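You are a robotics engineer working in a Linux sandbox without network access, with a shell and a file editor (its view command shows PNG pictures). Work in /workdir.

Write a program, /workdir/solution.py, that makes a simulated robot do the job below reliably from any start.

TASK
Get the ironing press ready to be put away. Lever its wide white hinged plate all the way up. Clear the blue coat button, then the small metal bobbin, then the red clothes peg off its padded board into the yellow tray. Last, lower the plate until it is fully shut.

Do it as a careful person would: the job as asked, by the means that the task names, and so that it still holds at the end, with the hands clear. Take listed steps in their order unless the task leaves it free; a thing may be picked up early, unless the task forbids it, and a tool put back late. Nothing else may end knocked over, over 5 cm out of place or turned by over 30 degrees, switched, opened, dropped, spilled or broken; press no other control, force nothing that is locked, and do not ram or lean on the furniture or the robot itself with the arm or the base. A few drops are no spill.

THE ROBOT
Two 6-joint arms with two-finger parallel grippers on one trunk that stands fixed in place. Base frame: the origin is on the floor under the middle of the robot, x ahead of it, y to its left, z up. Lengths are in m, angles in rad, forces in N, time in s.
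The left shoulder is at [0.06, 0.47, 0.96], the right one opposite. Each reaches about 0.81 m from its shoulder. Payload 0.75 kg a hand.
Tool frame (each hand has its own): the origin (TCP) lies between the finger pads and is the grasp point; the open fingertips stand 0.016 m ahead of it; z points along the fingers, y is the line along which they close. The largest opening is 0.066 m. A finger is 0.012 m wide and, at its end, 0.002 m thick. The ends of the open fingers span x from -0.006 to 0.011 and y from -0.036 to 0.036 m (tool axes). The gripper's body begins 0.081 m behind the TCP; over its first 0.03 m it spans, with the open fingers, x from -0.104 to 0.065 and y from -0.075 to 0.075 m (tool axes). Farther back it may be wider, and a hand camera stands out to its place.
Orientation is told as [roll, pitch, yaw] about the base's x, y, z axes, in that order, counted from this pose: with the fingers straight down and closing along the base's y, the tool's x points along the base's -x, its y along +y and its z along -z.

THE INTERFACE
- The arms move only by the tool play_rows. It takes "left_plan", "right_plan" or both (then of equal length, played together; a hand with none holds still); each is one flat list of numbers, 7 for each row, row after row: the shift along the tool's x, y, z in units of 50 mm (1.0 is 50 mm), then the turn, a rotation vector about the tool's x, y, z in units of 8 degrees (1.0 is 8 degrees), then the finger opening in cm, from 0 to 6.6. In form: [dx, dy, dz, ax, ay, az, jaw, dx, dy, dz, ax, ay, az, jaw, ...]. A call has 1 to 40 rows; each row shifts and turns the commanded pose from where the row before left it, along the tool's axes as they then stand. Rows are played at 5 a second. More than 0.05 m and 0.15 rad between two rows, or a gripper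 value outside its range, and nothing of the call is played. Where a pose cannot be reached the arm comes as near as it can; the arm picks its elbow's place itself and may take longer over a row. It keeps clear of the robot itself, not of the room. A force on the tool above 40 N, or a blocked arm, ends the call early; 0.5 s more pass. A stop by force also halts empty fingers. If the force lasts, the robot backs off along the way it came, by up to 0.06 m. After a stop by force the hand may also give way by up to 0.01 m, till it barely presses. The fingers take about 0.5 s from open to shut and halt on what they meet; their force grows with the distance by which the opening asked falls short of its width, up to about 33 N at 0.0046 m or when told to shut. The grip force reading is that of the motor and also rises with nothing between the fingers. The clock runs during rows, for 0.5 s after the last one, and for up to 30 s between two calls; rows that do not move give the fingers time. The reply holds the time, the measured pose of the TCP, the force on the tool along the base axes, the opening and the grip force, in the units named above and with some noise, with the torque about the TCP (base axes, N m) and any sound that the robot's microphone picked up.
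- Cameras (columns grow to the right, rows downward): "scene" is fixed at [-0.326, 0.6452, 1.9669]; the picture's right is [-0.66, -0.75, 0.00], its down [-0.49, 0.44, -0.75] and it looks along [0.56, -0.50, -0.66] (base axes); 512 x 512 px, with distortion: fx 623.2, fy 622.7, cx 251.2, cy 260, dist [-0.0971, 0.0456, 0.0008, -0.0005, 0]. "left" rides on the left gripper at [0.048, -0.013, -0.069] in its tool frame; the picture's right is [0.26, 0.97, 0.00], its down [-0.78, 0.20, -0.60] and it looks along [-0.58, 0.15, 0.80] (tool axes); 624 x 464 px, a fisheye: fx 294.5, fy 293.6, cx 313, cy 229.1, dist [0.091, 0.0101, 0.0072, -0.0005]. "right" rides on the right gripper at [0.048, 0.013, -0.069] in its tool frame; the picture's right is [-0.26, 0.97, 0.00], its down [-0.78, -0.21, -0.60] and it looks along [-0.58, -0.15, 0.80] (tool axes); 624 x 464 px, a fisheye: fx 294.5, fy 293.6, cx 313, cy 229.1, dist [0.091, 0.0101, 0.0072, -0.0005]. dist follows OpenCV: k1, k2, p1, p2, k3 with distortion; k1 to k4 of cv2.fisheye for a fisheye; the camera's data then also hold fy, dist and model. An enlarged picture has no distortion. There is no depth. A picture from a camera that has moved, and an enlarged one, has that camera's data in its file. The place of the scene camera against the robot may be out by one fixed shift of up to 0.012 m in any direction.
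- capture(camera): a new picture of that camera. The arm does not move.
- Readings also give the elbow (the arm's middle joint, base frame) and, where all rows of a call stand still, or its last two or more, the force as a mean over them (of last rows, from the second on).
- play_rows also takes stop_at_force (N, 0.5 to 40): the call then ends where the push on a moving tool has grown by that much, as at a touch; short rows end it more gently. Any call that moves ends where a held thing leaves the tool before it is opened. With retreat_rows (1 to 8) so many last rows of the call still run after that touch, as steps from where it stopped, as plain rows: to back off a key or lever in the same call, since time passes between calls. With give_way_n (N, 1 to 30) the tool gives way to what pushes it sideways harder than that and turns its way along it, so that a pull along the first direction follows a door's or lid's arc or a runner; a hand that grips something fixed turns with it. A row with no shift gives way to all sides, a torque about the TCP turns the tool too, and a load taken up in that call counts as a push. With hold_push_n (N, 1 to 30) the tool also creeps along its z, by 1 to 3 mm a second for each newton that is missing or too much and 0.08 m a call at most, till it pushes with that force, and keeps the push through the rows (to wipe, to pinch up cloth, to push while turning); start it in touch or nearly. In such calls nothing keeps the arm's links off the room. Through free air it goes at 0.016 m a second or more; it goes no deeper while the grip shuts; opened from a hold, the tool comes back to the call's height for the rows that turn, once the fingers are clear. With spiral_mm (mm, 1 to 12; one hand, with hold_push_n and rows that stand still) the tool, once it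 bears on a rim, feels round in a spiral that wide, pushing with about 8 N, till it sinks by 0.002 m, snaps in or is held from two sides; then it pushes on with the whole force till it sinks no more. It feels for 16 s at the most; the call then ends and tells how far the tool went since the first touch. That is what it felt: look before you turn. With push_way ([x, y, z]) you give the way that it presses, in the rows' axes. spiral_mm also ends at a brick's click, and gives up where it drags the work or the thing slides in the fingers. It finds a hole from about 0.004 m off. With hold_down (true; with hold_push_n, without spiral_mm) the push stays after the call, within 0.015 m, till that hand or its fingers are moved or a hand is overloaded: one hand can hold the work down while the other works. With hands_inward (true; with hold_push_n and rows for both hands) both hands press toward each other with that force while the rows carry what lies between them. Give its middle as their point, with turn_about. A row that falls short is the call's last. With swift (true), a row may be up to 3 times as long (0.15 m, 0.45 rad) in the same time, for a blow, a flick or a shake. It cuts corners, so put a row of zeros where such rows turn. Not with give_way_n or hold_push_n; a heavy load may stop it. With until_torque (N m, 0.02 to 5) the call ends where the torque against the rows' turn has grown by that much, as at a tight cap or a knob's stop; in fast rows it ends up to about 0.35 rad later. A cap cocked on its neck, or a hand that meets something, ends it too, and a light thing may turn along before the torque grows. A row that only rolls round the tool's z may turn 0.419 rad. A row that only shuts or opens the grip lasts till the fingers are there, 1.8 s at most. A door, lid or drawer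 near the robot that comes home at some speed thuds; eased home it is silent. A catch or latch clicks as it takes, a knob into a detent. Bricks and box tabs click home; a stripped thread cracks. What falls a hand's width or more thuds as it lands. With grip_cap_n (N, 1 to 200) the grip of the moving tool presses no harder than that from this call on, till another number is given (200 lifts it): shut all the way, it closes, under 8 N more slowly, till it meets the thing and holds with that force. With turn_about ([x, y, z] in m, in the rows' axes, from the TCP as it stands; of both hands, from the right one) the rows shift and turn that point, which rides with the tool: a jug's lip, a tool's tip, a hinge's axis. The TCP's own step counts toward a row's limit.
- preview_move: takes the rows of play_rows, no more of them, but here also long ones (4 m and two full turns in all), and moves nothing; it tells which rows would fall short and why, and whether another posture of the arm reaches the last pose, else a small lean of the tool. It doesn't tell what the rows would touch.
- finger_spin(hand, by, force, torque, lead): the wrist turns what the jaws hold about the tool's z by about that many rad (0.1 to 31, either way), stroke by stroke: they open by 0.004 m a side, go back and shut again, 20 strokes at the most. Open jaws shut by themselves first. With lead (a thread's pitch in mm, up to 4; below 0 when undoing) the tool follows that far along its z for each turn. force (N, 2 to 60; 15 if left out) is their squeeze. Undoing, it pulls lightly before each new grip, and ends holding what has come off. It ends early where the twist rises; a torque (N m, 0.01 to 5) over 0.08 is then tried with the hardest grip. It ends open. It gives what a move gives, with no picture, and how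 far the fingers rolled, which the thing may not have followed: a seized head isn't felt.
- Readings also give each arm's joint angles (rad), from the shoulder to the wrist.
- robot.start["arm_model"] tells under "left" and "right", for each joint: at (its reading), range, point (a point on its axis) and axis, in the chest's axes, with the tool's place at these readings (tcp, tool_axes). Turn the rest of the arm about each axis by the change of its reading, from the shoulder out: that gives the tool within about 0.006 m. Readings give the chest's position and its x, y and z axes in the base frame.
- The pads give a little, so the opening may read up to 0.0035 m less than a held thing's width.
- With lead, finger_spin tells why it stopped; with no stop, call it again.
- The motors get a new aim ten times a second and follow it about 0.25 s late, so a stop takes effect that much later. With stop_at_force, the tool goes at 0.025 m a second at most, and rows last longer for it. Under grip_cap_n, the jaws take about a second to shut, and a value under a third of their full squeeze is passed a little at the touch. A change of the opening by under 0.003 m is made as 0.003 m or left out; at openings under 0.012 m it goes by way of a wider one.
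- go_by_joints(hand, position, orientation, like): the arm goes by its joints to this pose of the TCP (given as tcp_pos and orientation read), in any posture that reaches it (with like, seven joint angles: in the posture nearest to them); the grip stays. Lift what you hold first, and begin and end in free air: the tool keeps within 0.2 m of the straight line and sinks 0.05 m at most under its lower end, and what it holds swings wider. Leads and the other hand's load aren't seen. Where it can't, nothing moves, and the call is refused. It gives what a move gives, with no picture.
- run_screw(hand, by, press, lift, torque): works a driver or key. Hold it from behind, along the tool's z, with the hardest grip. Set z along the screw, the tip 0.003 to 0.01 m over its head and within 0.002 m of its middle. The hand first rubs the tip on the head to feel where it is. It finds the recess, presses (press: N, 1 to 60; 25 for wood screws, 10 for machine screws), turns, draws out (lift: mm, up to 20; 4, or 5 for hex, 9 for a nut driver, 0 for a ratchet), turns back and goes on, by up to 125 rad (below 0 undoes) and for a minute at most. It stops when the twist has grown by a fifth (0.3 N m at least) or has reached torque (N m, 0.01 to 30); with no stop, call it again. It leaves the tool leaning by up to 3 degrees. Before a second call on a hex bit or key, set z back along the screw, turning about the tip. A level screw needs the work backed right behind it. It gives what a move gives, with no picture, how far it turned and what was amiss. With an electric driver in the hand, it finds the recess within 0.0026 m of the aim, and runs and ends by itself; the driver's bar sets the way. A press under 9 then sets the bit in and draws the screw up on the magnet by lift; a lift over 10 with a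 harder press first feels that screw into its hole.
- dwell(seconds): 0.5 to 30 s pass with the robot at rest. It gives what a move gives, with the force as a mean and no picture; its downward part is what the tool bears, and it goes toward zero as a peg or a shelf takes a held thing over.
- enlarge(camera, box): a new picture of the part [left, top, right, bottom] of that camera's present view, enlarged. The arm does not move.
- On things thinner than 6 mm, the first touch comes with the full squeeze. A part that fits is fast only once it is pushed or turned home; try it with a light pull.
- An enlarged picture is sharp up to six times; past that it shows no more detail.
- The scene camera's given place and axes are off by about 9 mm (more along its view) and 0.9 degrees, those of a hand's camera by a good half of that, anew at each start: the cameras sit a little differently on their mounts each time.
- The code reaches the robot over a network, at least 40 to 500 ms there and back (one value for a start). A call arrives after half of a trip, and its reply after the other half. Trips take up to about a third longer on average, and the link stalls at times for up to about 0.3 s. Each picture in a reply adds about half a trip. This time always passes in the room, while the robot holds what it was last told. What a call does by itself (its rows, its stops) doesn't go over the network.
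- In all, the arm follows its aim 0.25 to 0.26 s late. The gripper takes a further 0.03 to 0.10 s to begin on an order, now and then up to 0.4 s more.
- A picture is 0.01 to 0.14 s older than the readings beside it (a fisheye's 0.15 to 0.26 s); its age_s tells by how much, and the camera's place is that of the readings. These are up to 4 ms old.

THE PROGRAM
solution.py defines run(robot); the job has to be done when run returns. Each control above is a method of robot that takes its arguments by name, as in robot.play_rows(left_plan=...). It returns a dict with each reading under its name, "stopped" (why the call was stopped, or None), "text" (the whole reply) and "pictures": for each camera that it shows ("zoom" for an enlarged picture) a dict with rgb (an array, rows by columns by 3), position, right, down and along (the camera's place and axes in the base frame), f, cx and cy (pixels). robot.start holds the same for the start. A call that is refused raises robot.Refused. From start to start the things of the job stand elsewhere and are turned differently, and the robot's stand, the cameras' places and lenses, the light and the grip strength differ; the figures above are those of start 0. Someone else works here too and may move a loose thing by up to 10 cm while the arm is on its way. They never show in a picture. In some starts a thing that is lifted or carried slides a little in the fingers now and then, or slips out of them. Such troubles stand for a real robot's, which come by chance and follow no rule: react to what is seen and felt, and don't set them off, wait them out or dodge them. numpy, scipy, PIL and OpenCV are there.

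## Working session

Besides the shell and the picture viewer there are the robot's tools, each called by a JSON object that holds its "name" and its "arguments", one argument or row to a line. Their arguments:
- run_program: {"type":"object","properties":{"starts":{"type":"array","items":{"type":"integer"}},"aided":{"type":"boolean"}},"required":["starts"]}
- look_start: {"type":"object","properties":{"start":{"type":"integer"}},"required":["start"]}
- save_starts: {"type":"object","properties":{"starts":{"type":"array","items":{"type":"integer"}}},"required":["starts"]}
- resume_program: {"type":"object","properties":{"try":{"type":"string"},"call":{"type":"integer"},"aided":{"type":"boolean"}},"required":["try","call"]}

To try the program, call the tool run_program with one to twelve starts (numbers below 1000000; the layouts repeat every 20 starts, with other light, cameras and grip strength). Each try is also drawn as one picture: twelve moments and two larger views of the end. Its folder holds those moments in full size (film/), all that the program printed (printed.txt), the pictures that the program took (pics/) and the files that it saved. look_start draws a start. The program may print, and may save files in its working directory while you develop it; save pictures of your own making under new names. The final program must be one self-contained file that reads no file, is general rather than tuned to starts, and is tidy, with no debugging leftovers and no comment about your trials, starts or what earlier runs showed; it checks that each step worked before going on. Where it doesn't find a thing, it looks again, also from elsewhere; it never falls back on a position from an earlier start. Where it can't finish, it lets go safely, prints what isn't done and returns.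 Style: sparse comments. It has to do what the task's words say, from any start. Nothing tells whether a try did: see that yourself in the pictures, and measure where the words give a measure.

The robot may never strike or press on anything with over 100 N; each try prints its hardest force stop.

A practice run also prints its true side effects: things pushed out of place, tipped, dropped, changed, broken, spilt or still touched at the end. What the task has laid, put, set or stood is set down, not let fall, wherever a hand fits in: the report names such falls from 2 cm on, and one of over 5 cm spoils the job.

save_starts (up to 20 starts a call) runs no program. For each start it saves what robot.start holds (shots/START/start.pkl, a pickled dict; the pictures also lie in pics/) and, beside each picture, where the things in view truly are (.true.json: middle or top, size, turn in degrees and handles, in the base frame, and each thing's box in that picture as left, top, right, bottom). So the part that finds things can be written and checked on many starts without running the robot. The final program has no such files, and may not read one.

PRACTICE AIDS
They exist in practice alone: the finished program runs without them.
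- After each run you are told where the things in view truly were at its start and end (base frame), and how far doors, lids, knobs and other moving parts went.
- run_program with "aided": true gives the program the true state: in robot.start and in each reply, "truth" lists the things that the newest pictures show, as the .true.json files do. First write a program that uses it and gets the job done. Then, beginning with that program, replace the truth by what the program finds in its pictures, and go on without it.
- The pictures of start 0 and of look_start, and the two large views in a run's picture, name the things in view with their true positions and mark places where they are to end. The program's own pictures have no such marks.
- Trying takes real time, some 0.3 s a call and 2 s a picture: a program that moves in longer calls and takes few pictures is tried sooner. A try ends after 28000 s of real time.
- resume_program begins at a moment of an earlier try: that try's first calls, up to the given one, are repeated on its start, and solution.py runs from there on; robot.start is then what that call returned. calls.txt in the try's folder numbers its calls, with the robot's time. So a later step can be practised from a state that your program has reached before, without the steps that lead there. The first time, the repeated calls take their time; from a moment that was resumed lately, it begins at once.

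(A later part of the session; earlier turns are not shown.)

View /workdir/pics/m1.png

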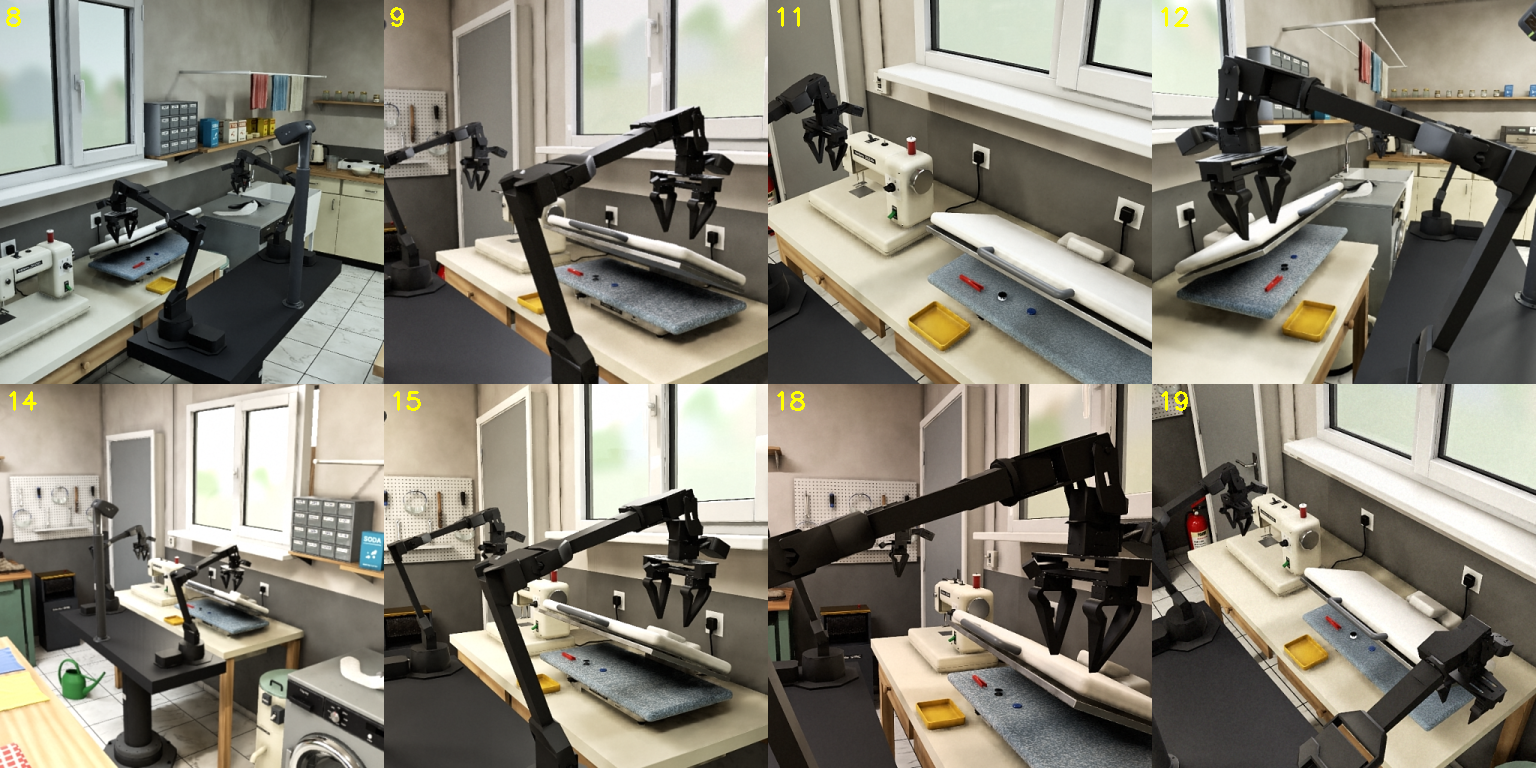

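View /workdir/pics/m2.png

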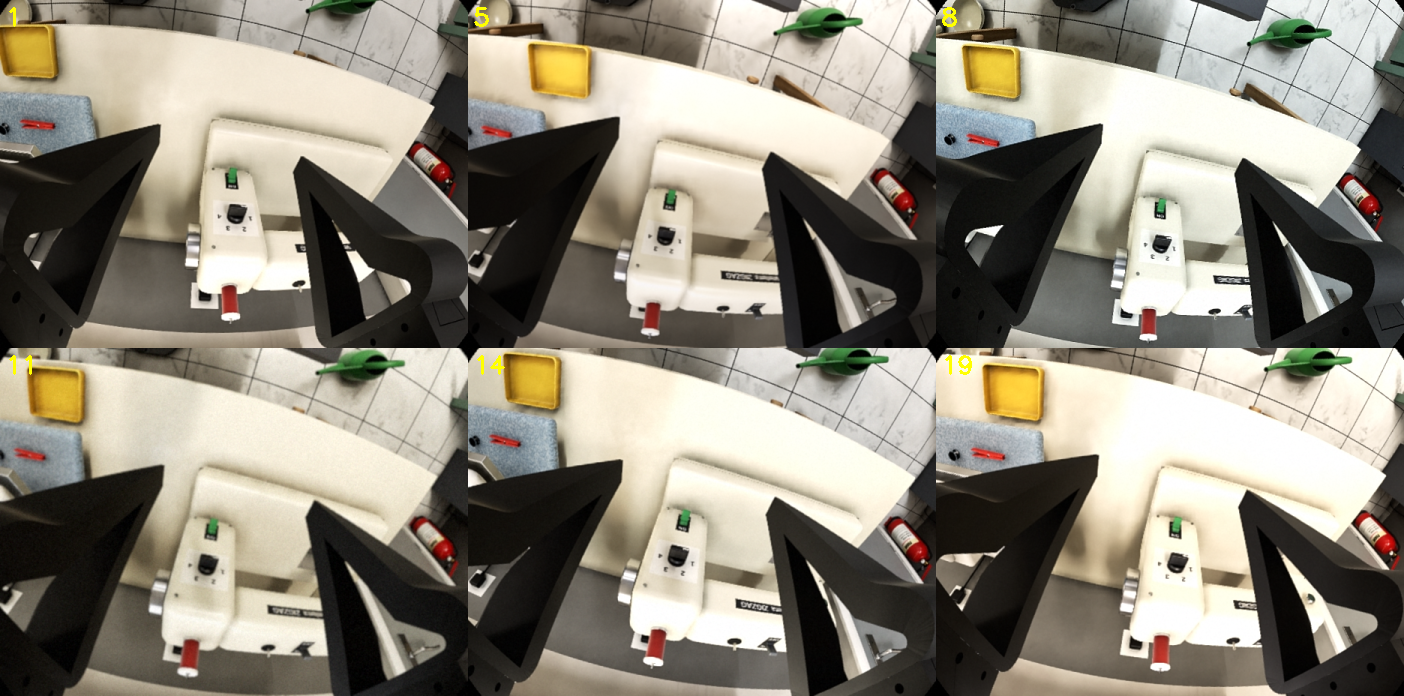

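```bash
mkdir -p /workdir/dev && cd /workdir && cat > dev/base.py <<'EOF'
import numpy as np, cv2, pickle, time
from scipy.spatial.transform import Rotation as Rot
R0 = np.diag([-1., 1., -1.])
def unit(v):
    v = np.asarray(v, float); return v / np.linalg.norm(v, axis=-1, keepdims=True)
def rot(v): return Rot.from_rotvec(v).as_matrix()
def rvec(R): return Rot.from_matrix(R).as_rotvec()
def pose(rep, h):
    return np.array(rep[h + '_tcp_pos'], float), Rot.from_euler('xyz', rep[h + '_orientation']).as_matrix() @ R0
def euler(R): return Rot.from_matrix(R @ R0).as_euler('xyz')
def tool(az, tilt, spin=0.):
    return rot([0, 0, az]) @ rot([0, -tilt, 0]) @ R0 @ rot([0, 0, spin])
def campose(p):
    R = np.array([p['right'], p['down'], p['along']], float).T
    u, s, vt = np.linalg.svd(R)
    return np.array(p['position'], float), u @ vt
def project_cam(p, X):
    X = np.atleast_2d(X); fy = p.get('fy', p['f']); k = p.get('dist', None)
    if p.get('model') == 'fisheye':
        r = np.hypot(X[:, 0], X[:, 1]) + 1e-12; th = np.arctan2(r, X[:, 2]); t2 = th * th
        d = th * (1 + t2 * (k[0] + t2 * (k[1] + t2 * (k[2] + t2 * k[3])))) / r
        x, y = X[:, 0] * d, X[:, 1] * d
    else:
        x, y = X[:, 0] / X[:, 2], X[:, 1] / X[:, 2]
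        if k is not None and len(k) == 5:
            r2 = x * x + y * y; g = 1 + r2 * (k[0] + r2 * (k[1] + r2 * k[4]))
            x, y = x * g + 2 * k[2] * x * y + k[3] * (r2 + 2 * x * x), y * g + k[2] * (r2 + 2 * y * y) + 2 * k[3] * x * y
    return np.stack([p['f'] * x + p['cx'], fy * y + p['cy']], 1)
def rays_cam(p, uv):
    uv = np.atleast_2d(uv).astype(float); fy = p.get('fy', p['f']); k = p.get('dist', None)
    x, y = (uv[:, 0] - p['cx']) / p['f'], (uv[:, 1] - p['cy']) / fy
    if p.get('model') == 'fisheye':
        d = np.hypot(x, y) + 1e-12; th = d.copy()
        for _ in range(12):
            t2 = th * th
            th = d / (1 + t2 * (k[0] + t2 * (k[1] + t2 * (k[2] + t2 * k[3])))) * .6 + th * .4
        return np.stack([x / d * np.sin(th), y / d * np.sin(th), np.cos(th)], 1)
    if k is not None and len(k) == 5:
        q = cv2.undistortPoints(np.stack([x, y], 1)[:, None], np.eye(3), np.array(k, float))[:, 0]; x, y = q.T
    return unit(np.stack([x, y, np.ones_like(x)], 1))
def project(p, X, cp=None):
    c, R = cp or campose(p)
    return project_cam(p, (np.atleast_2d(X) - c) @ R)
class Kin:
    def __init__(s, start, h):
        m = start['arm_model'][h]; idx = [0, 1, 3, 4, 5, 6]; s.idx = idx
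        c = np.array(start['chest position'])
        s.q0 = np.array(m['at'])[idx]; s.rng = np.array(m['range'])[idx]
        s.pt = np.array(m['point'])[idx] + c; s.ax = unit(np.array(m['axis'])[idx])
        s.p0 = np.array(m['tcp']) + c; s.R0 = np.array(m['tool_axes']).T
    def fk(s, q, full=False):
        R = np.eye(3); t = np.zeros(3); pts = []; axs = []
        for i in range(6):
            pts.append(R @ s.pt[i] + t); axs.append(R @ s.ax[i])
            Ri = rot(s.ax[i] * (q[i] - s.q0[i])); t = t + R @ (s.pt[i] - Ri @ s.pt[i]); R = R @ Ri
        p = R @ s.p0 + t
        return (p, R @ s.R0, np.array(pts), np.array(axs)) if full else (p, R @ s.R0)
    def jac(s, q):
        p, R, pts, axs = s.fk(q, True)
        return np.vstack([np.cross(axs, p - pts).T, axs.T])
    def ik(s, p, R, q=None):
        q = s.q0.copy() if q is None else np.array(q, float)
        for _ in range(100):
            pp, RR = s.fk(q); e = np.r_[p - pp, .2 * rvec(R @ RR.T)]
            if np.linalg.norm(e) < 1e-5: break
            J = s.jac(q); J[3:] *= .2
            d = J.T @ np.linalg.solve(J @ J.T + 1e-4 * np.eye(6), e)
            q = np.clip(q + d * min(1, .3 / np.abs(d).max()), s.rng[:, 0], s.rng[:, 1])
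        return q, np.linalg.norm(e)
def rows_between(p, R, way, jaw, step=0.03, turn=0.1):
    out = []
    for p1, R1 in way:
        w = rvec(R.T @ R1); n = max(1, int(np.ceil(max(np.linalg.norm(p1 - p) / step, np.linalg.norm(w) / turn))))
        d = (p1 - p) / n
        for i in range(n):
            out.append(list(R.T @ d / 0.05) + list(np.degrees(w / n) / 8) + [jaw]); R = R @ rot(w / n)
        p, R = p1, R1
    return out
def flat(rows): return [float(x) for r in rows for x in r]
EOF
cat > dev/t1.py <<'EOF'
import sys, json; sys.path.insert(0,'dev')
from base import *
np.set_printoptions(precision=4, suppress=True)
for i in range(20):
    s=pickle.load(open(f'shots/{i}/start.pkl','rb'))
    p=s['pictures']['left']
    t=json.load(open(f'shots/{i}/pics/000_left.true.json'))['things']
    o=[]
    for x in t:
        if 'box' in x and x['name'] in('battery tray','sewing machine run switch','red thread spool','clothes peg'):
            b=x['box']; o.append((x['name'][-5:],np.round(project(p,x['centre'])[0]-[(b[0]+b[2])/2,(b[1]+b[3])/2],1).tolist()))
    print(i,o)
s=pickle.load(open('shots/0/start.pkl','rb'))
K=Kin(s,'left')
for P in [(0.52,-0.07,0.897),(0.52,0.03,0.897),(0.47,0.03,0.897),(0.495,0.1,0.9),(0.445,0.2,0.9),(0.34,0.1,0.815),(0.37,0.25,0.815)]:
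    P=np.array(P); az=np.arctan2(P[1]-0.47,P[0]-0.06)
    for tl in (0,15,25,35,45,55):
        q,e=K.ik(P,tool(az,np.radians(tl)))
        if e<1e-3: print(P,'az',round(np.degrees(az)),'tilt',tl,q)
EOF
python3 dev/t1.py
```

```text
0 [(' tray', [-1.1, 11.0]), ('spool', [12.8, 1.6]), ('witch', [6.5, -1.4])]
1 [(' tray', [25.4, -12.1]), ('s peg', [15.2, -15.9]), ('spool', [-7.9, 7.8]), ('witch', [7.3, 4.9])]
2 [(' tray', [15.2, 9.3]), ('s peg', [27.0, 8.9]), ('spool', [14.6, -4.1]), ('witch', [12.4, -2.1])]
3 [(' tray', [19.9, -1.1]), ('s peg', [13.5, -2.8]), ('spool', [2.9, 13.3]), ('witch', [11.0, 7.8])]
4 [(' tray', [-9.7, -5.1]), ('spool', [-18.9, 6.0]), ('witch', [-14.6, 2.0])]
5 [(' tray', [9.0, 1.4]), ('s peg', [7.8, -0.7]), ('spool', [8.2, -4.9]), ('witch', [6.2, -5.0])]
6 [(' tray', [-12.3, -14.3]), ('spool', [-18.5, -6.3]), ('witch', [-15.7, -6.2])]
7 [(' tray', [-16.4, -6.5]), ('s peg', [-1.6, 1.3]), ('spool', [1.3, -24.4]), ('witch', [-4.6, -22.9])]
8 [(' tray', [7.8, -4.0]), ('s peg', [8.3, -6.1]), ('spool', [6.3, -7.5]), ('witch', [7.0, -9.1])]
9 [(' tray', [9.5, -3.8]), ('spool', [-3.4, -13.1]), ('witch', [-1.1, -8.1])]
10 [(' tray', [11.8, 13.9]), ('s peg', [6.8, 13.1]), ('spool', [5.1, 21.4]), ('witch', [8.6, 14.7])]
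11 [(' tray', [-2.2, 3.1]), ('s peg', [-0.7, 2.1]), ('spool', [4.0, -7.6]), ('witch', [-0.6, -6.8])]
12 [(' tray', [-14.5, -11.5]), ('s peg', [-18.5, -7.5]), ('spool', [-17.4, -7.2]), ('witch', [-14.5, -9.1])]
13 [(' tray', [-3.6, -5.5]), ('s peg', [-12.0, -7.6]), ('spool', [-19.7, 7.4]), ('witch', [-13.6, 4.7])]
14 [(' tray', [-12.0, 19.3]), ('s peg', [-10.1, 19.1]), ('spool', [4.5, 5.4]), ('witch', [-7.2, 4.3])]
15 [(' tray', [16.9, 3.2]), ('s peg', [14.2, -0.8]), ('spool', [5.6, -0.3]), ('witch', [10.8, -1.6])]
16 [(' tray', [-12.2, -19.0]), ('s peg', [-12.5, -16.3]), ('spool', [-23.2, -15.8]), ('witch', [-18.1, -11.6])]
17 [(' tray', [7.5, 1.1]), ('s peg', [4.2, -1.4]), ('spool', [2.1, 4.1]), ('witch', [5.1, -0.4])]
18 [(' tray', [-3.9, -25.0]), ('s peg', [-7.0, -24.2]), ('spool', [-28.5, -5.0]), ('witch', [-15.3, -4.7])]
19 [(' tray', [-1.4, 8.8]), ('s peg', [-2.7, 7.5]), ('spool', [-0.5, 5.7]), ('witch', [-3.1, 3.7])]
[ 0.52  -0.07   0.897] az -50 tilt 35 [ 0.8653  1.1121  0.3889 -0.0001  1.0306 -0.0007]
[ 0.52  -0.07   0.897] az -50 tilt 45 [ 0.8653  0.9123  0.8547 -0.0002  0.59   -0.0006]
[ 0.52  -0.07   0.897] az -50 tilt 55 [ 0.8654  0.845   1.0772 -0.0005  0.2604 -0.0003]
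[0.52  0.03  0.897] az -44 tilt 15 [ 0.7633  1.0062  0.4997 -0.0001  1.3747 -0.0007]
[0.52  0.03  0.897] az -44 tilt 25 [ 0.7633  0.7963  0.9402 -0.0001  0.9696 -0.0007]
[0.52  0.03  0.897] az -44 tilt 35 [ 0.7633  0.689   1.198  -0.0001  0.6445 -0.0007]
[0.52  0.03  0.897] az -44 tilt 45 [ 0.7633  0.6287  1.3888 -0.0002  0.3395 -0.0006]
[0.52  0.03  0.897] az -44 tilt 55 [ 0.7633  0.6061  1.5324 -0.0033  0.044   0.0025]
[0.47  0.03  0.897] az -47 tilt 15 [ 0.8208  0.7759  0.9379 -0.0001  1.1668 -0.0007]
[0.47  0.03  0.897] az -47 tilt 25 [ 0.8208  0.6506  1.2069 -0.0001  0.8485 -0.0006]
[0.47  0.03  0.897] az -47 tilt 35 [ 0.8208  0.5692  1.414  -0.0002  0.5484 -0.0006]
[0.47  0.03  0.897] az -47 tilt 45 [ 0.8208  0.5231  1.5795 -0.0006  0.2544 -0.0002]
[0.47  0.03  0.897] az -47 tilt 55 [ 0.8208  0.5107  1.7088  0.0009 -0.037  -0.0017]
[0.495 0.1   0.9  ] az -40 tilt 0 [ 0.7049  0.8921  0.6871 -0.0001  1.5633 -0.0007]
[0.495 0.1   0.9  ] az -40 tilt 15 [ 0.7049  0.6444  1.1667 -0.0001  1.0696 -0.0007]
[0.495 0.1   0.9  ] az -40 tilt 25 [ 0.7049  0.5416  1.3888 -0.0001  0.7757 -0.0007]
[0.495 0.1   0.9  ] az -40 tilt 35 [ 0.7049  0.4716  1.5727 -0.0001  0.4872 -0.0007]
[0.495 0.1   0.9  ] az -40 tilt 45 [ 0.7049  0.4332  1.7251 -0.0005  0.1988 -0.0003]
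[0.495 0.1   0.9  ] az -40 tilt 55 [ 0.7049  0.4272  1.8469 -0.0002 -0.0916 -0.0006]
[0.445 0.2   0.9  ] az -35 tilt 0 [ 0.6116  0.4655  1.4517 -0.0001  1.2252 -0.0008]
[0.445 0.2   0.9  ] az -35 tilt 15 [ 0.6116  0.3163  1.7172 -0.0001  0.8472 -0.0008]
[0.445 0.2   0.9  ] az -35 tilt 25 [ 0.6116  0.2415  1.8772 -0.0001  0.5875 -0.0008]
[0.445 0.2   0.9  ] az -35 tilt 35 [ 0.6116  0.1909  2.0227 -0.0002  0.3179 -0.0007]
[0.445 0.2   0.9  ] az -35 tilt 45 [ 0.6117  0.1699  2.1513 -0.0025  0.0358  0.0017]
[0.445 0.2   0.9  ] az -35 tilt 55 [ 0.6116  0.1841  2.2586 -0.0001 -0.2602 -0.0008]
[0.34  0.1   0.815] az -53 tilt 0 [ 0.9231  0.5752  1.5772 -0.0001  0.99   -0.0006]
[0.34  0.1   0.815] az -53 tilt 15 [ 0.9232  0.4534  1.8289 -0.0002  0.5983 -0.0005]
[0.34  0.1   0.815] az -53 tilt 25 [ 0.9232  0.4022  1.9769 -0.0004  0.3269 -0.0003]
[0.34  0.1   0.815] az -53 tilt 35 [ 0.9232  0.3805  2.1068 -0.0042  0.0443  0.0035]
[0.34  0.1   0.815] az -53 tilt 45 [ 0.9232  0.3933  2.2145  0.0008 -0.2507 -0.0014]
[0.34  0.1   0.815] az -53 tilt 55 [ 0.9232  0.444   2.2948  0.0003 -0.5562 -0.001 ]
[0.37  0.25  0.815] az -35 tilt 0 [ 0.6172  0.3594  1.9654 -0.0001  0.8175 -0.0008]
[0.37  0.25  0.815] az -35 tilt 15 [ 0.6172  0.2538  2.1789 -0.0001  0.4479 -0.0007]
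[0.37  0.25  0.815] az -35 tilt 25 [ 0.6172  0.2142  2.3103 -0.0002  0.1815 -0.0006]
[0.37  0.25  0.815] az -35 tilt 35 [ 0.6173  0.2091  2.4285  0.0007 -0.1061 -0.0015]
[0.37  0.25  0.815] az -35 tilt 45 [ 0.6172  0.2482  2.5276 -0.0001 -0.4188 -0.0008]
[0.37  0.25  0.815] az -35 tilt 55 [ 0.6172  0.3386  2.5998 -0.     -0.7559 -0.0008]
```

```bash
cd /workdir && cat > dev/log.py <<'EOF'
class Log:
    def __init__(s, robot):
        s.r = robot; s.start = robot.start; s.Refused = robot.Refused; s.n = 0; s.save('start', {}, robot.start)
    def save(s, name, kw, rep):
        pickle.dump((name, kw, rep), open('rec%03d.pkl' % s.n, 'wb')); s.n += 1
    def __getattr__(s, name):
        def call(**kw):
            rep = getattr(s.r, name)(**kw); s.save(name, kw, rep); return rep
        return call
EOF
cat > dev/e1.py <<'EOF'
np.set_printoptions(precision=4, suppress=True, linewidth=160)
def run(robot):
    robot = Log(robot); rep = robot.start
    cmd = {h: pose(rep, h) for h in ('left', 'right')}
    def go(h, way, jaw=6.6, hold=0, **kw):
        rows = rows_between(*cmd[h], way, jaw) + [[0] * 6 + [jaw]] * hold
        rep = robot.play_rows(**{h + '_plan': flat(rows)}, **kw)
        cmd[h] = way[-1]; p, R = pose(rep, h)
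        print(robot.n - 1, h, 't', rep['t'], 'err', (p - cmd[h][0]) * 1000, np.degrees(rvec(R @ cmd[h][1].T)), 'F', rep[h + '_contact_force'], rep['stopped'], list(rep['pictures']))
        return rep
    D = np.radians
    rep = go('left', [(np.array([0.30, 0.25, 1.12]), tool(D(-40), D(20)))]); print(rep['text']); print([k for k in rep])
    for i in range(3): go('left', [cmd['left']])
    rep = robot.capture(camera='left'); print(rep['text']); print([k for k in rep])
    go('left', [(np.array([0.30, 0.10, 1.02]), tool(D(-45), D(35)))], hold=2)
    go('left', [(np.array([0.28, 0.0, 1.02]), tool(D(-10), D(40)))], hold=2)
    go('left', [(np.array([0.30, 0.25, 1.12]), tool(D(-40), D(20)))], hold=2)
    go('left', [(np.array([0.30, 0.35, 1.15]), tool(D(-20), D(0)))], hold=2, jaw=0)
    go('right', [(np.array([0.28, -0.2, 1.15]), tool(D(40), D(60)))], hold=2)
    go('right', [(np.array([0.28, -0.12, 1.15]), tool(D(45), D(90)))], hold=2)
    go('right', [(np.array([0.28, -0.12, 1.12]), tool(D(45), D(90), D(90)))], hold=2)
    go('right', [(np.array([0.28, -0.12, 1.12]), tool(D(45), D(90), D(-90)))], hold=2)
    rep = robot.enlarge(camera='scene', box=[130, 220, 330, 420]); print(rep['text']); print({k: v for k, v in rep['pictures']['zoom'].items() if k != 'rgb'}, rep['pictures']['zoom']['rgb'].shape)
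    rep = robot.enlarge(camera='right', box=[200, 100, 400, 300]); print({k: v for k, v in rep['pictures']['zoom'].items() if k != 'rgb'}, rep['pictures']['zoom']['rgb'].shape)
EOF
cat dev/base.py dev/log.py dev/e1.py > solution.py
```

```text
(no output)
```

{"name": "run_program", "arguments": {
  "starts": [0],
  "aided": true
}}

```text
start 0: the program ran to its end; ended at 32 s after 15 calls; force stops 0; side effects: none; picture: runs/002_start0/film.png
truly, at the start (base frame, m): ironing press plate middle [0.59, 0.01, 0.998], turned to 25.0 degrees (shut 0.0, open 60.0); coat button middle [0.52, 0.03, 0.887], turned 90.0 degrees; battery tray middle [0.368, 0.245, 0.811], turned 89.0 degrees; empty bobbin middle [0.51, 0.11, 0.891], turned 90.0 degrees; clothes peg middle [0.495, 0.2, 0.89], turned 90.0 degrees; sewing machine stitch dial middle [0.548, 0.58, 1.0], turned to 0.0 degrees (shut 0.0, open 180.0); sewing machine handwheel middle [0.62, 0.518, 1.02], turned to 0.0 degrees (shut 0.0, open 360.0); red thread spool middle [0.64, 0.58, 1.106], turned 90.0 degrees; sewing machine run switch middle [0.547, 0.58, 0.905], turned to -0.0 degrees (shut 0.0, open 50.0); bobbin winder spindle middle [0.63, 0.7, 1.083], turned to 0.0 degrees (shut 0.0, open 360.0)
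truly, at the end (base frame, m): ironing press plate middle [0.59, 0.01, 0.998], turned to 25.0 degrees (shut 0.0, open 60.0); coat button middle [0.52, 0.03, 0.887], turned 90.0 degrees; battery tray middle [0.368, 0.245, 0.811], turned 89.0 degrees; empty bobbin middle [0.51, 0.11, 0.891], turned 90.0 degrees; clothes peg middle [0.495, 0.2, 0.89], turned 90.0 degrees; ironing press heating shoe middle [0.572, 0.01, 0.973], turned to 0.7 degrees (shut -2.0, open 2.0); sewing machine stitch dial middle [0.548, 0.58, 1.0], turned to 0.0 degrees (shut 0.0, open 180.0); sewing machine handwheel middle [0.62, 0.518, 1.02], turned to 0.0 degrees (shut 0.0, open 360.0); red thread spool middle [0.64, 0.58, 1.106], turned 90.0 degrees; sewing machine run switch middle [0.547, 0.58, 0.905], turned to -0.0 degrees (shut 0.0, open 50.0)
truly, parts that move: ironing press plate turns from 0 (shut) to 60 (open) degrees: 25 at the start, 25 to 25 on the way, 25 at the end; sewing machine stitch dial turns from 0 (shut) to 180 (open) degrees: 0 at the start, 0 to 0 on the way, 0 at the end; sewing machine handwheel turns from 0 (shut) to 360 (open) degrees: 0 at the start, 0 to 0 on the way, 0 at the end; sewing machine run switch turns from 0 (shut) to 50 (open) degrees: -0 at the start, -0 to -0 on the way, -0 at the end; bobbin winder spindle turns from 0 (shut) to 360 (open) degrees: 0 at the start, 0 to 0 on the way, 0 at the end; ironing press heating shoe turns from -2 (shut) to 2 (open) degrees: 0.7 at the start, 0.7 to 0.7 on the way, 0.7 at the end; right sewing drawer slides from 0 (shut) to 320 (open) mm: 0 at the start, 0 to 0 on the way, 0 at the end; ironing press heat dial turns from 0 (shut) to 180 (open) degrees: 0 at the start, 0 to 0 on the way, 0 at the end
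79, 1.263]
right_tcp_pos: [0.3006, -0.47, 1.1583]
right_orientation: [0.002, 0.005, 0.002]
right_contact_force: [0.8, -0.4, 1.2]
right_ft_torque: [-0.03, 0.06, 0.01]
right_width: 0.0659
right_gripper_force: 0.0
right_joint angles: [0.0, -0.335, 0.0, 1.583, 0.002, 1.901, -0.002]
right_elbow: [0.0172, -0.4701, 1.2629]
left joints allow a turn about the tool's z of: [2.967, -2.967]
chest position: [0.0002, -0.0001, 0.9602]
chest axes: [[1.0, 0.0, 0.0], [0.0, 1.0, 0.0], [0.0, 0.0, 1.0]]
['stopped', 'text', 't', 'left_tcp_pos', 'left_orientation', 'left_contact_force', 'left_ft_torque', 'left_width', 'left_gripper_force', 'left_joint angles', 'left_elbow', 'right_tcp_pos', 'right_orientation', 'right_contact_force', 'right_ft_torque', 'right_width', 'right_gripper_force', 'right_joint angles', 'right_elbow', "left joints allow a turn about the tool's z of", 'chest position', 'chest axes', 'truth', 'pictures']
2 left t 3.1 err [-1.5  1.   3.8] [-0.0208 -0.2765  0.2385] F [1.5, 1.0, 7.6] None []
3 left t 4.0 err [-1.5  1.   3.5] [ 0.0528 -0.1886  0.2384] F [1.6, 1.4, 7.2] None []
4 left t 4.9 err [-1.6  0.9  3.3] [ 0.0528 -0.1886  0.2384] F [1.2, 0.4, 6.3] None []
taken
['stopped', 'text', 'taken', 'truth', 'pictures']
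6 left t 7.7 err [ 0.3 -0.5  0.7] [ 0.3261 -0.3376  0.2369] F [1.3, -0.8, 4.9] None []
7 left t 10.2 err [-0.3  0.8 -5.8] [ 0.7353 -0.1271 -0.1456] F [-1.8, 19.0, -4.6] None []
8 left t 13.3 err [ 0.3 -3.4 -9.1] [1.3337 0.8299 0.063 ] F [0.6, -2.0, -6.3] None []
9 left t 15.5 err [-1.2 -1.3 -0.6] [ 0.2691 -0.0984 -0.1681] F [-9.5, 4.1, -12.9] None []
10 right t 19.2 err [-0.9 -0.6  2.2] [-0.241  -0.6409 -0.3638] F [0.5, -1.0, 6.4] None []
11 right t 21.5 err [ 0.1 -0.5  2.4] [-0.0709 -0.2655 -0.3093] F [1.6, -0.6, 6.5] None []
12 right t 23.8 err [-0.6 -0.8 17.9] [-36.6874 -35.9956  -0.096 ] F [1.1, -3.7, 2.0] None []
13 right t 31.3 err [-1.7  0.1 17.1] [-36.3219 -35.794   -0.0208] F [-0.4, -2.0, 3.9] None []
2.54 times; it has an f, cx and cy of its own
{'position': array([-0.326 ,  0.6452,  1.9669]), 'right': array([-0.6637, -0.748 ,  0.    ]), 'down': array([-0.492 ,  0.4366, -0.7532]), 'along': array([ 0.5634, -0.4999, -0.6578]), 'f': 1581.4, 'cx': 310.3, 'cy': 102.0, 'age_s': 0.099} (512, 512, 3)
{'position': array([ 0.258 , -0.1961,  1.1666]), 'right': array([ 0.4135, -0.4237, -0.8059]), 'down': array([-0.8812,  0.0366, -0.4713]), 'along': array([ 0.2292,  0.905 , -0.3582]), 'f': 849.0, 'cx': 354.9, 'cy': 407.2, 'age_s': 0.24} (624, 624, 3)
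```

```bash
cd /workdir/runs/002_start0; ls . pics film; head -12 printed.txt; cat calls.txt | cut -c1-200; python3 -c "
import pickle
for i in (1,7,8,9,10,11,12,13):
    n,kw,r=pickle.load(open('rec%03d.pkl'%i,'rb'))
    print(i,r['left_joint angles'],r['right_joint angles'],[l for l in r['text'].split('\n') if not l.startswith(('left_','right_','chest'))])
n,kw,r=pickle.load(open('rec005.pkl','rb'));print(r['truth'])
n,kw,r=pickle.load(open('rec014.pkl','rb'));print(r['truth'])
"
```

```text
.:
calls.txt
film
film.png
pics
printed.txt
rec000.pkl
rec001.pkl
rec002.pkl
rec003.pkl
rec004.pkl
rec005.pkl
rec006.pkl
rec007.pkl
rec008.pkl
rec009.pkl
rec010.pkl
rec011.pkl
rec012.pkl
rec013.pkl
rec014.pkl
rec015.pkl
solution.py

film:
00_0s.png
01_5s.png
02_5s.png
03_10s.png
04_10s.png
05_15s.png
06_15s.png
07_21s.png
08_21s.png
09_31s.png
10_31s.png
11_32s.png

pics:
000_left.json
000_left.png
000_right.json
000_right.png
000_scene.json
000_scene.png
005_left.json
005_left.png
019_zoom.json
019_zoom.png
020_zoom.json
020_zoom.png
1 left t 2.2 err [-0.9  2.2  4.5] [ 0.0533 -0.1884  0.5822] F [1.6, -0.2, 8.3] None []
t: 2.2
left_tcp_pos: [0.2991, 0.2522, 1.1245]
left_orientation: [0.003, -0.351, -0.689]
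left_contact_force: [1.6, -0.2, 8.3]
left_ft_torque: [0.22, 0.39, 0.04]
left_width: 0.0659
left_gripper_force: 0.1
left_joint angles: [0.754, -0.332, 0.0, 1.737, -0.026, 1.386, 0.065]
left_elbow: [0.03, 0.4979, 1.263]
right_tcp_pos: [0.3006, -0.47, 1.1583]
right_orientation: [0.002, 0.005, 0.002]
1 2.2 s play_rows
2 3.1 s play_rows
3 4.0 s play_rows
4 4.9 s play_rows
5 5.1 s capture
6 7.7 s play_rows
7 10.2 s play_rows
8 13.3 s play_rows
9 15.5 s play_rows
10 19.2 s play_rows
11 21.5 s play_rows
12 23.8 s play_rows
13 31.3 s play_rows
14 31.5 s enlarge
15 31.8 s enlarge
1 [0.754, -0.332, 0.0, 1.737, -0.026, 1.386, 0.065] [0.0, -0.335, 0.0, 1.583, 0.002, 1.901, -0.002] ['t: 2.2', "left joints allow a turn about the tool's z of: [2.967, -2.967]"]
7 [1.367, 0.363, 0.0, 1.381, -0.698, 1.203, 1.377] [0.0, -0.337, 0.0, 1.583, 0.002, 1.901, -0.002] ['t: 10.2', "left joints allow a turn about the tool's z of: [4.363, -1.571]"]
8 [0.768, -0.304, 0.0, 1.752, -0.031, 1.372, 0.072] [0.0, -0.337, 0.0, 1.583, 0.002, 1.901, -0.002] ['t: 13.3', "left joints allow a turn about the tool's z of: [2.967, -2.967]"]
9 [0.475, -0.262, 0.0, 1.55, -0.005, 1.855, 0.12] [0.0, -0.337, 0.0, 1.583, 0.002, 1.899, -0.002] ['t: 15.5', "left joints allow a turn about the tool's z of: [3.142, -2.793]"]
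10 [0.473, -0.26, 0.0, 1.546, -0.005, 1.857, 0.12] [1.082, -0.597, 0.0, 2.135, -0.572, 0.668, 0.66] ['t: 19.2', "right joints allow a turn about the tool's z of: [2.269, -3.665]"]
11 [0.473, -0.26, 0.0, 1.545, -0.005, 1.857, 0.12] [1.211, -0.382, 0.0, 2.323, -2.241, 0.562, 2.318] ['t: 21.5', "right joints allow a turn about the tool's z of: [0.698, -5.411]"]
12 [0.473, -0.26, 0.0, 1.543, -0.005, 1.857, 0.12] [1.215, -0.365, 0.0, 2.356, -2.285, 0.588, 3.053] ['t: 23.8', 'right hand out of reach, approached as far as the arm can: row 8 (row 8: joint 6 at its end (1 is at the shoulder); short by 0.003 m and 0.105 rad)', "right joints allow a turn about the tool's z of: [0.0, -6.109]"]
13 [0.473, -0.258, 0.0, 1.541, -0.005, 1.859, 0.12] [1.22, -0.361, 0.0, 2.356, -2.285, 0.597, -0.08] ['t: 31.3', "right joints allow a turn about the tool's z of: [3.142, -2.967]"]
[{'name': 'ironing press plate', 'centre': [0.59, 0.01, 0.998], 'handles': [[0.416, 0.01, 1.075]], 'moves': 'turns', 'axis': [0.0, 1.0, 0.0], 'pivot': [0.76, 0.01, 0.95], 'now': 25.0, 'shut_open': [0.0, 60.0]}, {'name': 'coat button', 'centre': [0.52, 0.03, 0.887], 'size': [0.022, 0.022, 0.004], 'yaw': 90.0, 'tilt': 0, 'foot_top_z': [0.885, 0.889]}, {'name': 'battery tray', 'centre': [0.368, 0.245, 0.811], 'size': [0.13, 0.1, 0.022], 'yaw': 89.0, 'tilt': 0, 'foot_top_z': [0.8, 0.822]}, {'name': 'empty bobbin', 'centre': [0.51, 0.11, 0.891], 'size': [0.021, 0.021, 0.012], 'yaw': 90.0, 'tilt': 0, 'foot_top_z': [0.885, 0.897]}, {'name': 'clothes peg', 'centre': [0.495, 0.2, 0.89], 'size': [0.074, 0.014, 0.011], 'yaw': 90.0, 'tilt': 0, 'foot_top_z': [0.885, 0.896]}, {'name': 'ironing press heating shoe', 'centre': [0.572, 0.01, 0.973], 'moves': 'turns', 'axis': [0.0, -1.0, 0.0], 'pivot': [0.576, 0.01, 0.982], 'now': 0.7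, 'shut_open': [-2.0, 2.0]}, {'name': 'sewing machine handwheel', 'centre': [0.62, 0.518, 1.02], 'handles': [[0.62, 0.518, 1.02]], 'moves': 'turns', 'axis': [0.0, -1.0, 0.0], 'pivot': [0.62, 0.52, 1.02], 'now': 0.0, 'shut_open': [0.0, 360.0]}, {'name': 'sewing machine stitch dial', 'centre': [0.548, 0.58, 1.0], 'handles': [[0.541, 0.58, 1.0]], 'moves': 'turns', 'axis': [1.0, 0.0, 0.0], 'pivot': [0.56, 0.58, 1.0], 'now': 0.0, 'shut_open': [0.0, 180.0]}]
[{'name': 'ironing press plate', 'centre': [0.59, 0.01, 0.998], 'handles': [[0.416, 0.01, 1.075]], 'moves': 'turns', 'axis': [0.0, 1.0, 0.0], 'pivot': [0.76, 0.01, 0.95], 'now': 25.0, 'shut_open': [0.0, 60.0]}, {'name': 'coat button', 'centre': [0.52, 0.03, 0.887], 'size': [0.022, 0.022, 0.004], 'yaw': 90.0, 'tilt': 0, 'foot_top_z': [0.885, 0.889]}, {'name': 'battery tray', 'centre': [0.368, 0.245, 0.811], 'size': [0.13, 0.1, 0.022], 'yaw': 89.0, 'tilt': 0, 'foot_top_z': [0.8, 0.822]}, {'name': 'empty bobbin', 'centre': [0.51, 0.11, 0.891], 'size': [0.021, 0.021, 0.012], 'yaw': 90.0, 'tilt': 0, 'foot_top_z': [0.885, 0.897]}, {'name': 'clothes peg', 'centre': [0.495, 0.2, 0.89], 'size': [0.074, 0.014, 0.011], 'yaw': 90.0, 'tilt': 0, 'foot_top_z': [0.885, 0.896]}, {'name': 'ironing press heating shoe', 'centre': [0.572, 0.01, 0.973], 'moves': 'turns', 'axis': [0.0, -1.0, 0.0], 'pivot': [0.576, 0.01, 0.982], 'now': 0.7, 'shut_open': [-2.0, 2.0]}, {'name': 'sewing machine stitch dial', 'centre': [0.548, 0.58, 1.0], 'handles': [[0.541, 0.58, 1.0]], 'moves': 'turns', 'axis': [1.0, 0.0, 0.0], 'pivot': [0.56, 0.58, 1.0], 'now': 0.0, 'shut_open': [0.0, 180.0]}, {'name': 'sewing machine handwheel', 'centre': [0.62, 0.518, 1.02], 'handles': [[0.62, 0.518, 1.02]], 'moves': 'turns', 'axis': [0.0, -1.0, 0.0], 'pivot': [0.62, 0.52, 1.02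], 'now': 0.0, 'shut_open': [0.0, 360.0]}, {'name': 'red thread spool', 'centre': [0.64, 0.58, 1.106], 'size': [0.028, 0.028, 0.052], 'yaw': 90.0, 'tilt': 0, 'foot_top_z': [1.08, 1.132]}, {'name': 'ironing press heat dial', 'centre': [0.477, 0.14, 0.834], 'handles': [[0.471, 0.14, 0.834]], 'moves': 'turns', 'axis': [1.0, 0.0, 0.0], 'pivot': [0.49, 0.14, 0.834], 'now': 0.0, 'shut_open': [0.0, 180.0]}, {'name': 'sewing machine run switch', 'centre': [0.547, 0.58, 0.905], 'handles': [[0.541, 0.58, 0.902]], 'moves': 'turns', 'axis': [0.0, 1.0, 0.0], 'pivot': [0.558, 0.58, 0.91], 'now': -0.0, 'shut_open': [0.0, 50.0]}]
```

View /workdir/runs/002_start0/film.png

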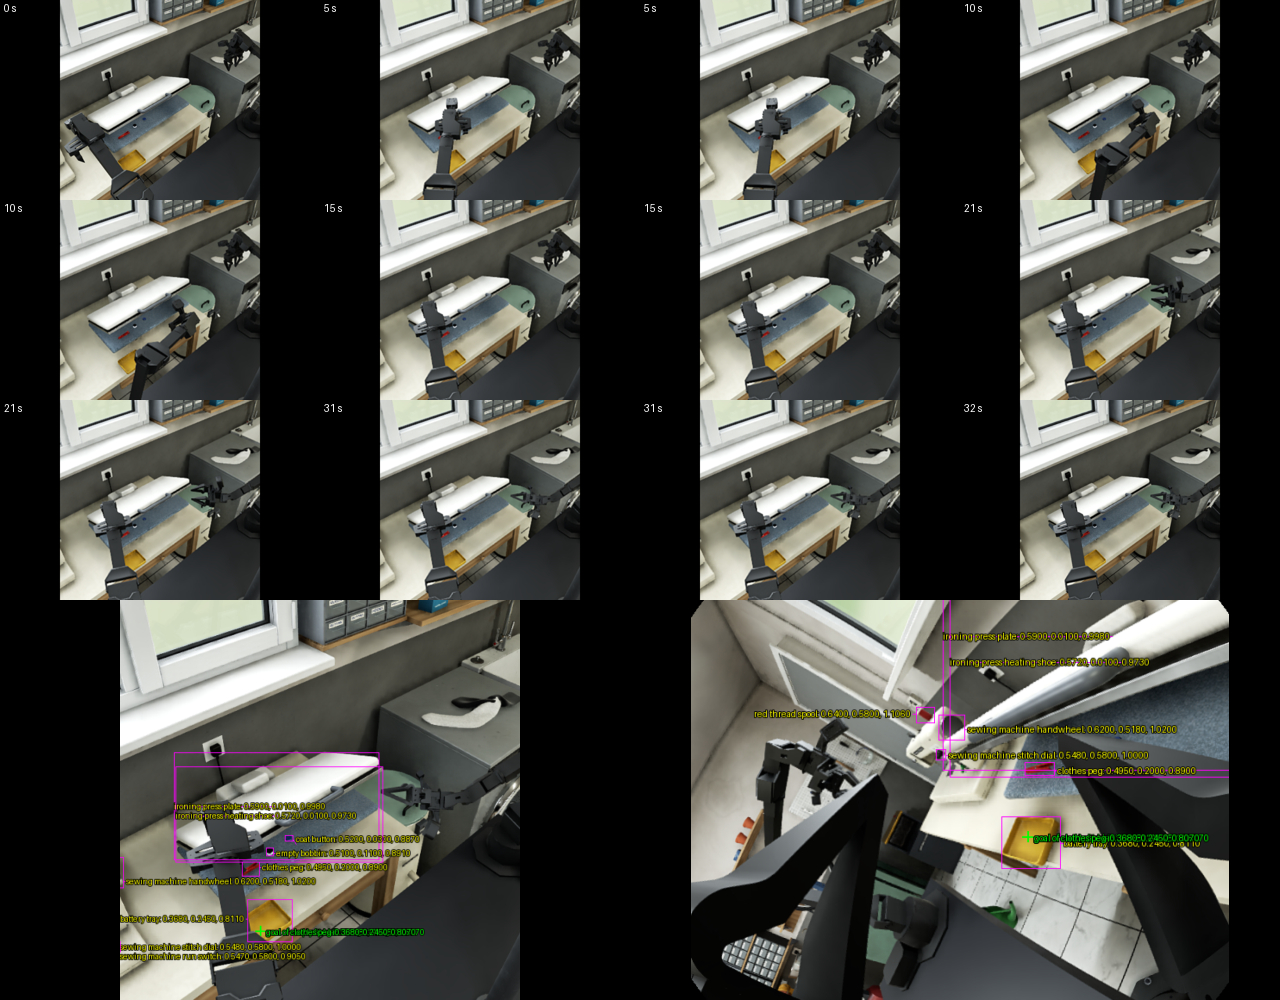

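```bash
cd /workdir/runs/002_start0; python3 -c "
import cv2,numpy as np
a=cv2.imread('pics/005_left.png');b=cv2.imread('pics/019_zoom.png');c=cv2.imread('pics/020_zoom.png')
cv2.imwrite('/workdir/pics/v.png',np.hstack([a,cv2.resize(b,(464,464)),cv2.resize(c,(464,464))]))"
```

```text
(no output)
```

View /workdir/pics/v.png

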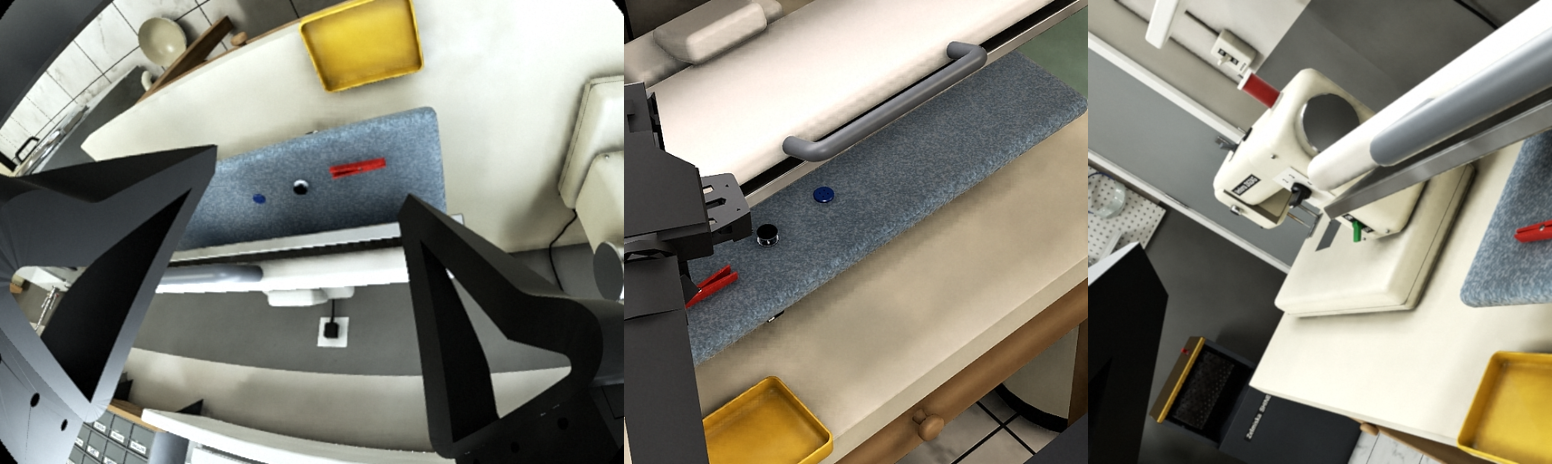

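```bash
cd /workdir && cat > dev/t2.py <<'EOF'
import sys, json; sys.path.insert(0,'dev')
from base import *
np.set_printoptions(precision=2, suppress=True)
s=pickle.load(open('shots/0/start.pkl','rb'))
K=Kin(s,'right'); D=np.radians
def hp(px,py,th,dy,al,psi,sg=1):
    a=D(th-5); p=np.array([px-.366*np.cos(a),py+dy,.95+.366*np.sin(a)])
    al=D(al); c=np.array([np.sin(al),0,np.cos(al)]); r=np.array([np.cos(al),0,-np.sin(al)])
    z=np.cos(D(psi))*r+np.sin(D(psi))*np.array([0,1,0]); y=sg*c
    return p,np.array([np.cross(y,z),y,z]).T
for px,py in [(0.76,0.01),(0.71,-0.09)]:
  for psi in (20,30):
    print(px,py,psi)
    q=None
    p,R=hp(px,py,25,-0.05,25,psi)
    q=K.q0.copy()
    for t in np.linspace(0,1,12):
        q,e=K.ik(K.p0+(p-K.p0)*t,K.R0@rot(rvec(K.R0.T@R)*t),q)
    for th,al in [(25,25),(45,28),(60,25),(60,30),(60,35),(40,27),(20,23),(10,21),(0,20)]:
        q,e=K.ik(*hp(px,py,th,-0.05,al,psi),q)
        print('  ',th,al,q,round(e,4),K.fk(q,True)[2][4])
EOF
python3 dev/t2.py
```

```text
0.76 0.01 20
   25 25 [ 1.1   0.21  1.66 -1.28  0.68  3.05] 0.0419 [ 0.25 -0.11  1.15]
   45 28 [ 0.96  0.3   1.13 -0.72  0.82  2.57] 0.0 [ 0.31 -0.11  1.27]
   60 25 [ 0.85  0.72  0.2  -0.47  1.14  2.13] 0.0012 [ 0.38 -0.11  1.33]
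   60 30 [ 0.83  0.76  0.1  -0.39  1.25  2.1 ] 0.0147 [ 0.38 -0.12  1.33]
   60 35 [ 0.82  0.75  0.1  -0.33  1.32  2.11] 0.0257 [ 0.38 -0.12  1.34]
   40 27 [ 0.92  1.22  0.03 -0.61  2.2   1.36] 0.3977 [ 0.41 -0.    1.1 ]
   20 23 [ 0.94  1.22  0.03 -0.65  2.2   0.97] 0.3984 [0.41 0.01 1.1 ]
   10 21 [ 0.92  1.22  0.03 -0.6   2.2   0.85] 0.407 [ 0.42 -0.    1.1 ]
   0 20 [ 0.89  1.22  0.03 -0.54  2.2   0.81] 0.4104 [ 0.43 -0.01  1.1 ]
0.76 0.01 30
   25 25 [ 1.03  0.15  1.76 -1.4   0.43  3.05] 0.0614 [ 0.26 -0.14  1.15]
   45 28 [ 0.89  0.23  1.25 -0.52  0.59  2.41] 0.0 [ 0.33 -0.14  1.27]
   60 25 [ 0.78  0.51  0.61 -0.27  0.85  2.06] 0.0 [ 0.39 -0.14  1.32]
   60 30 [ 0.77  0.65  0.31 -0.19  1.08  2.02] 0.0 [ 0.4  -0.14  1.34]
   60 35 [ 0.76  0.63  0.33 -0.14  1.13  2.04] 0.0115 [ 0.4  -0.15  1.34]
   40 27 [ 0.93  0.18  1.41 -0.71  0.51  2.6 ] 0.0 [ 0.31 -0.14  1.24]
   20 23 [ 1.05  0.17  1.85 -1.69  0.47  3.05] 0.1232 [ 0.25 -0.14  1.11]
   10 21 [ 1.09  0.28  1.97 -2.07  0.58  3.05] 0.2074 [ 0.23 -0.14  1.05]
   0 20 [ 1.09  0.43  2.01 -2.29  0.71  3.05] 0.2606 [ 0.23 -0.14  0.98]
0.71 -0.09 20
   25 25 [ 1.09 -0.14  2.09 -1.38  0.65  3.05] 0.0677 [ 0.2  -0.21  1.15]
   45 28 [ 0.91 -0.09  1.63 -0.76  0.7   2.63] 0.0 [ 0.26 -0.21  1.27]
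   60 25 [ 0.77  0.09  1.23 -0.53  0.76  2.29] 0.0 [ 0.33 -0.21  1.33]
   60 30 [ 0.76  0.12  1.13 -0.41  0.88  2.21] 0.0 [ 0.34 -0.21  1.34]
   60 35 [ 0.74  0.17  1.02 -0.32  1.    2.16] 0.0 [ 0.35 -0.21  1.36]
   40 27 [ 0.96 -0.13  1.77 -0.92  0.66  2.81] 0.0 [ 0.24 -0.21  1.24]
   20 23 [ 1.13 -0.11  2.18 -1.58  0.69  3.05] 0.1156 [ 0.18 -0.21  1.12]
   10 21 [ 1.17  0.03  2.31 -1.87  0.78  3.05] 0.1932 [ 0.17 -0.21  1.05]
   0 20 [ 1.18  0.23  2.36 -2.08  0.9   3.05] 0.2551 [ 0.17 -0.21  0.98]
0.71 -0.09 30
   25 25 [ 0.99 -0.2   2.17 -1.54  0.39  3.05] 0.0897 [ 0.21 -0.24  1.15]
   45 28 [ 0.82 -0.14  1.71 -0.48  0.48  2.36] 0.0 [ 0.28 -0.24  1.27]
   60 25 [ 0.68  0.04  1.31 -0.19  0.6   2.  ] 0.0 [ 0.34 -0.24  1.32]
   60 30 [ 0.67  0.07  1.22 -0.11  0.73  1.97] 0.0 [ 0.35 -0.24  1.34]
   60 35 [ 0.66  0.11  1.13 -0.05  0.85  1.96] 0.0 [ 0.36 -0.24  1.35]
   40 27 [ 0.87 -0.18  1.85 -0.7   0.42  2.6 ] 0.0 [ 0.26 -0.24  1.24]
   20 23 [ 1.03 -0.16  2.27 -1.86  0.46  3.05] 0.1576 [ 0.2  -0.24  1.11]
   10 21 [ 1.08 -0.02  2.39 -2.23  0.65  3.05] 0.246 [ 0.18 -0.24  1.05]
   0 20 [ 1.08  0.2   2.44 -2.45  0.85  3.05] 0.3021 [ 0.18 -0.24  0.98]
```

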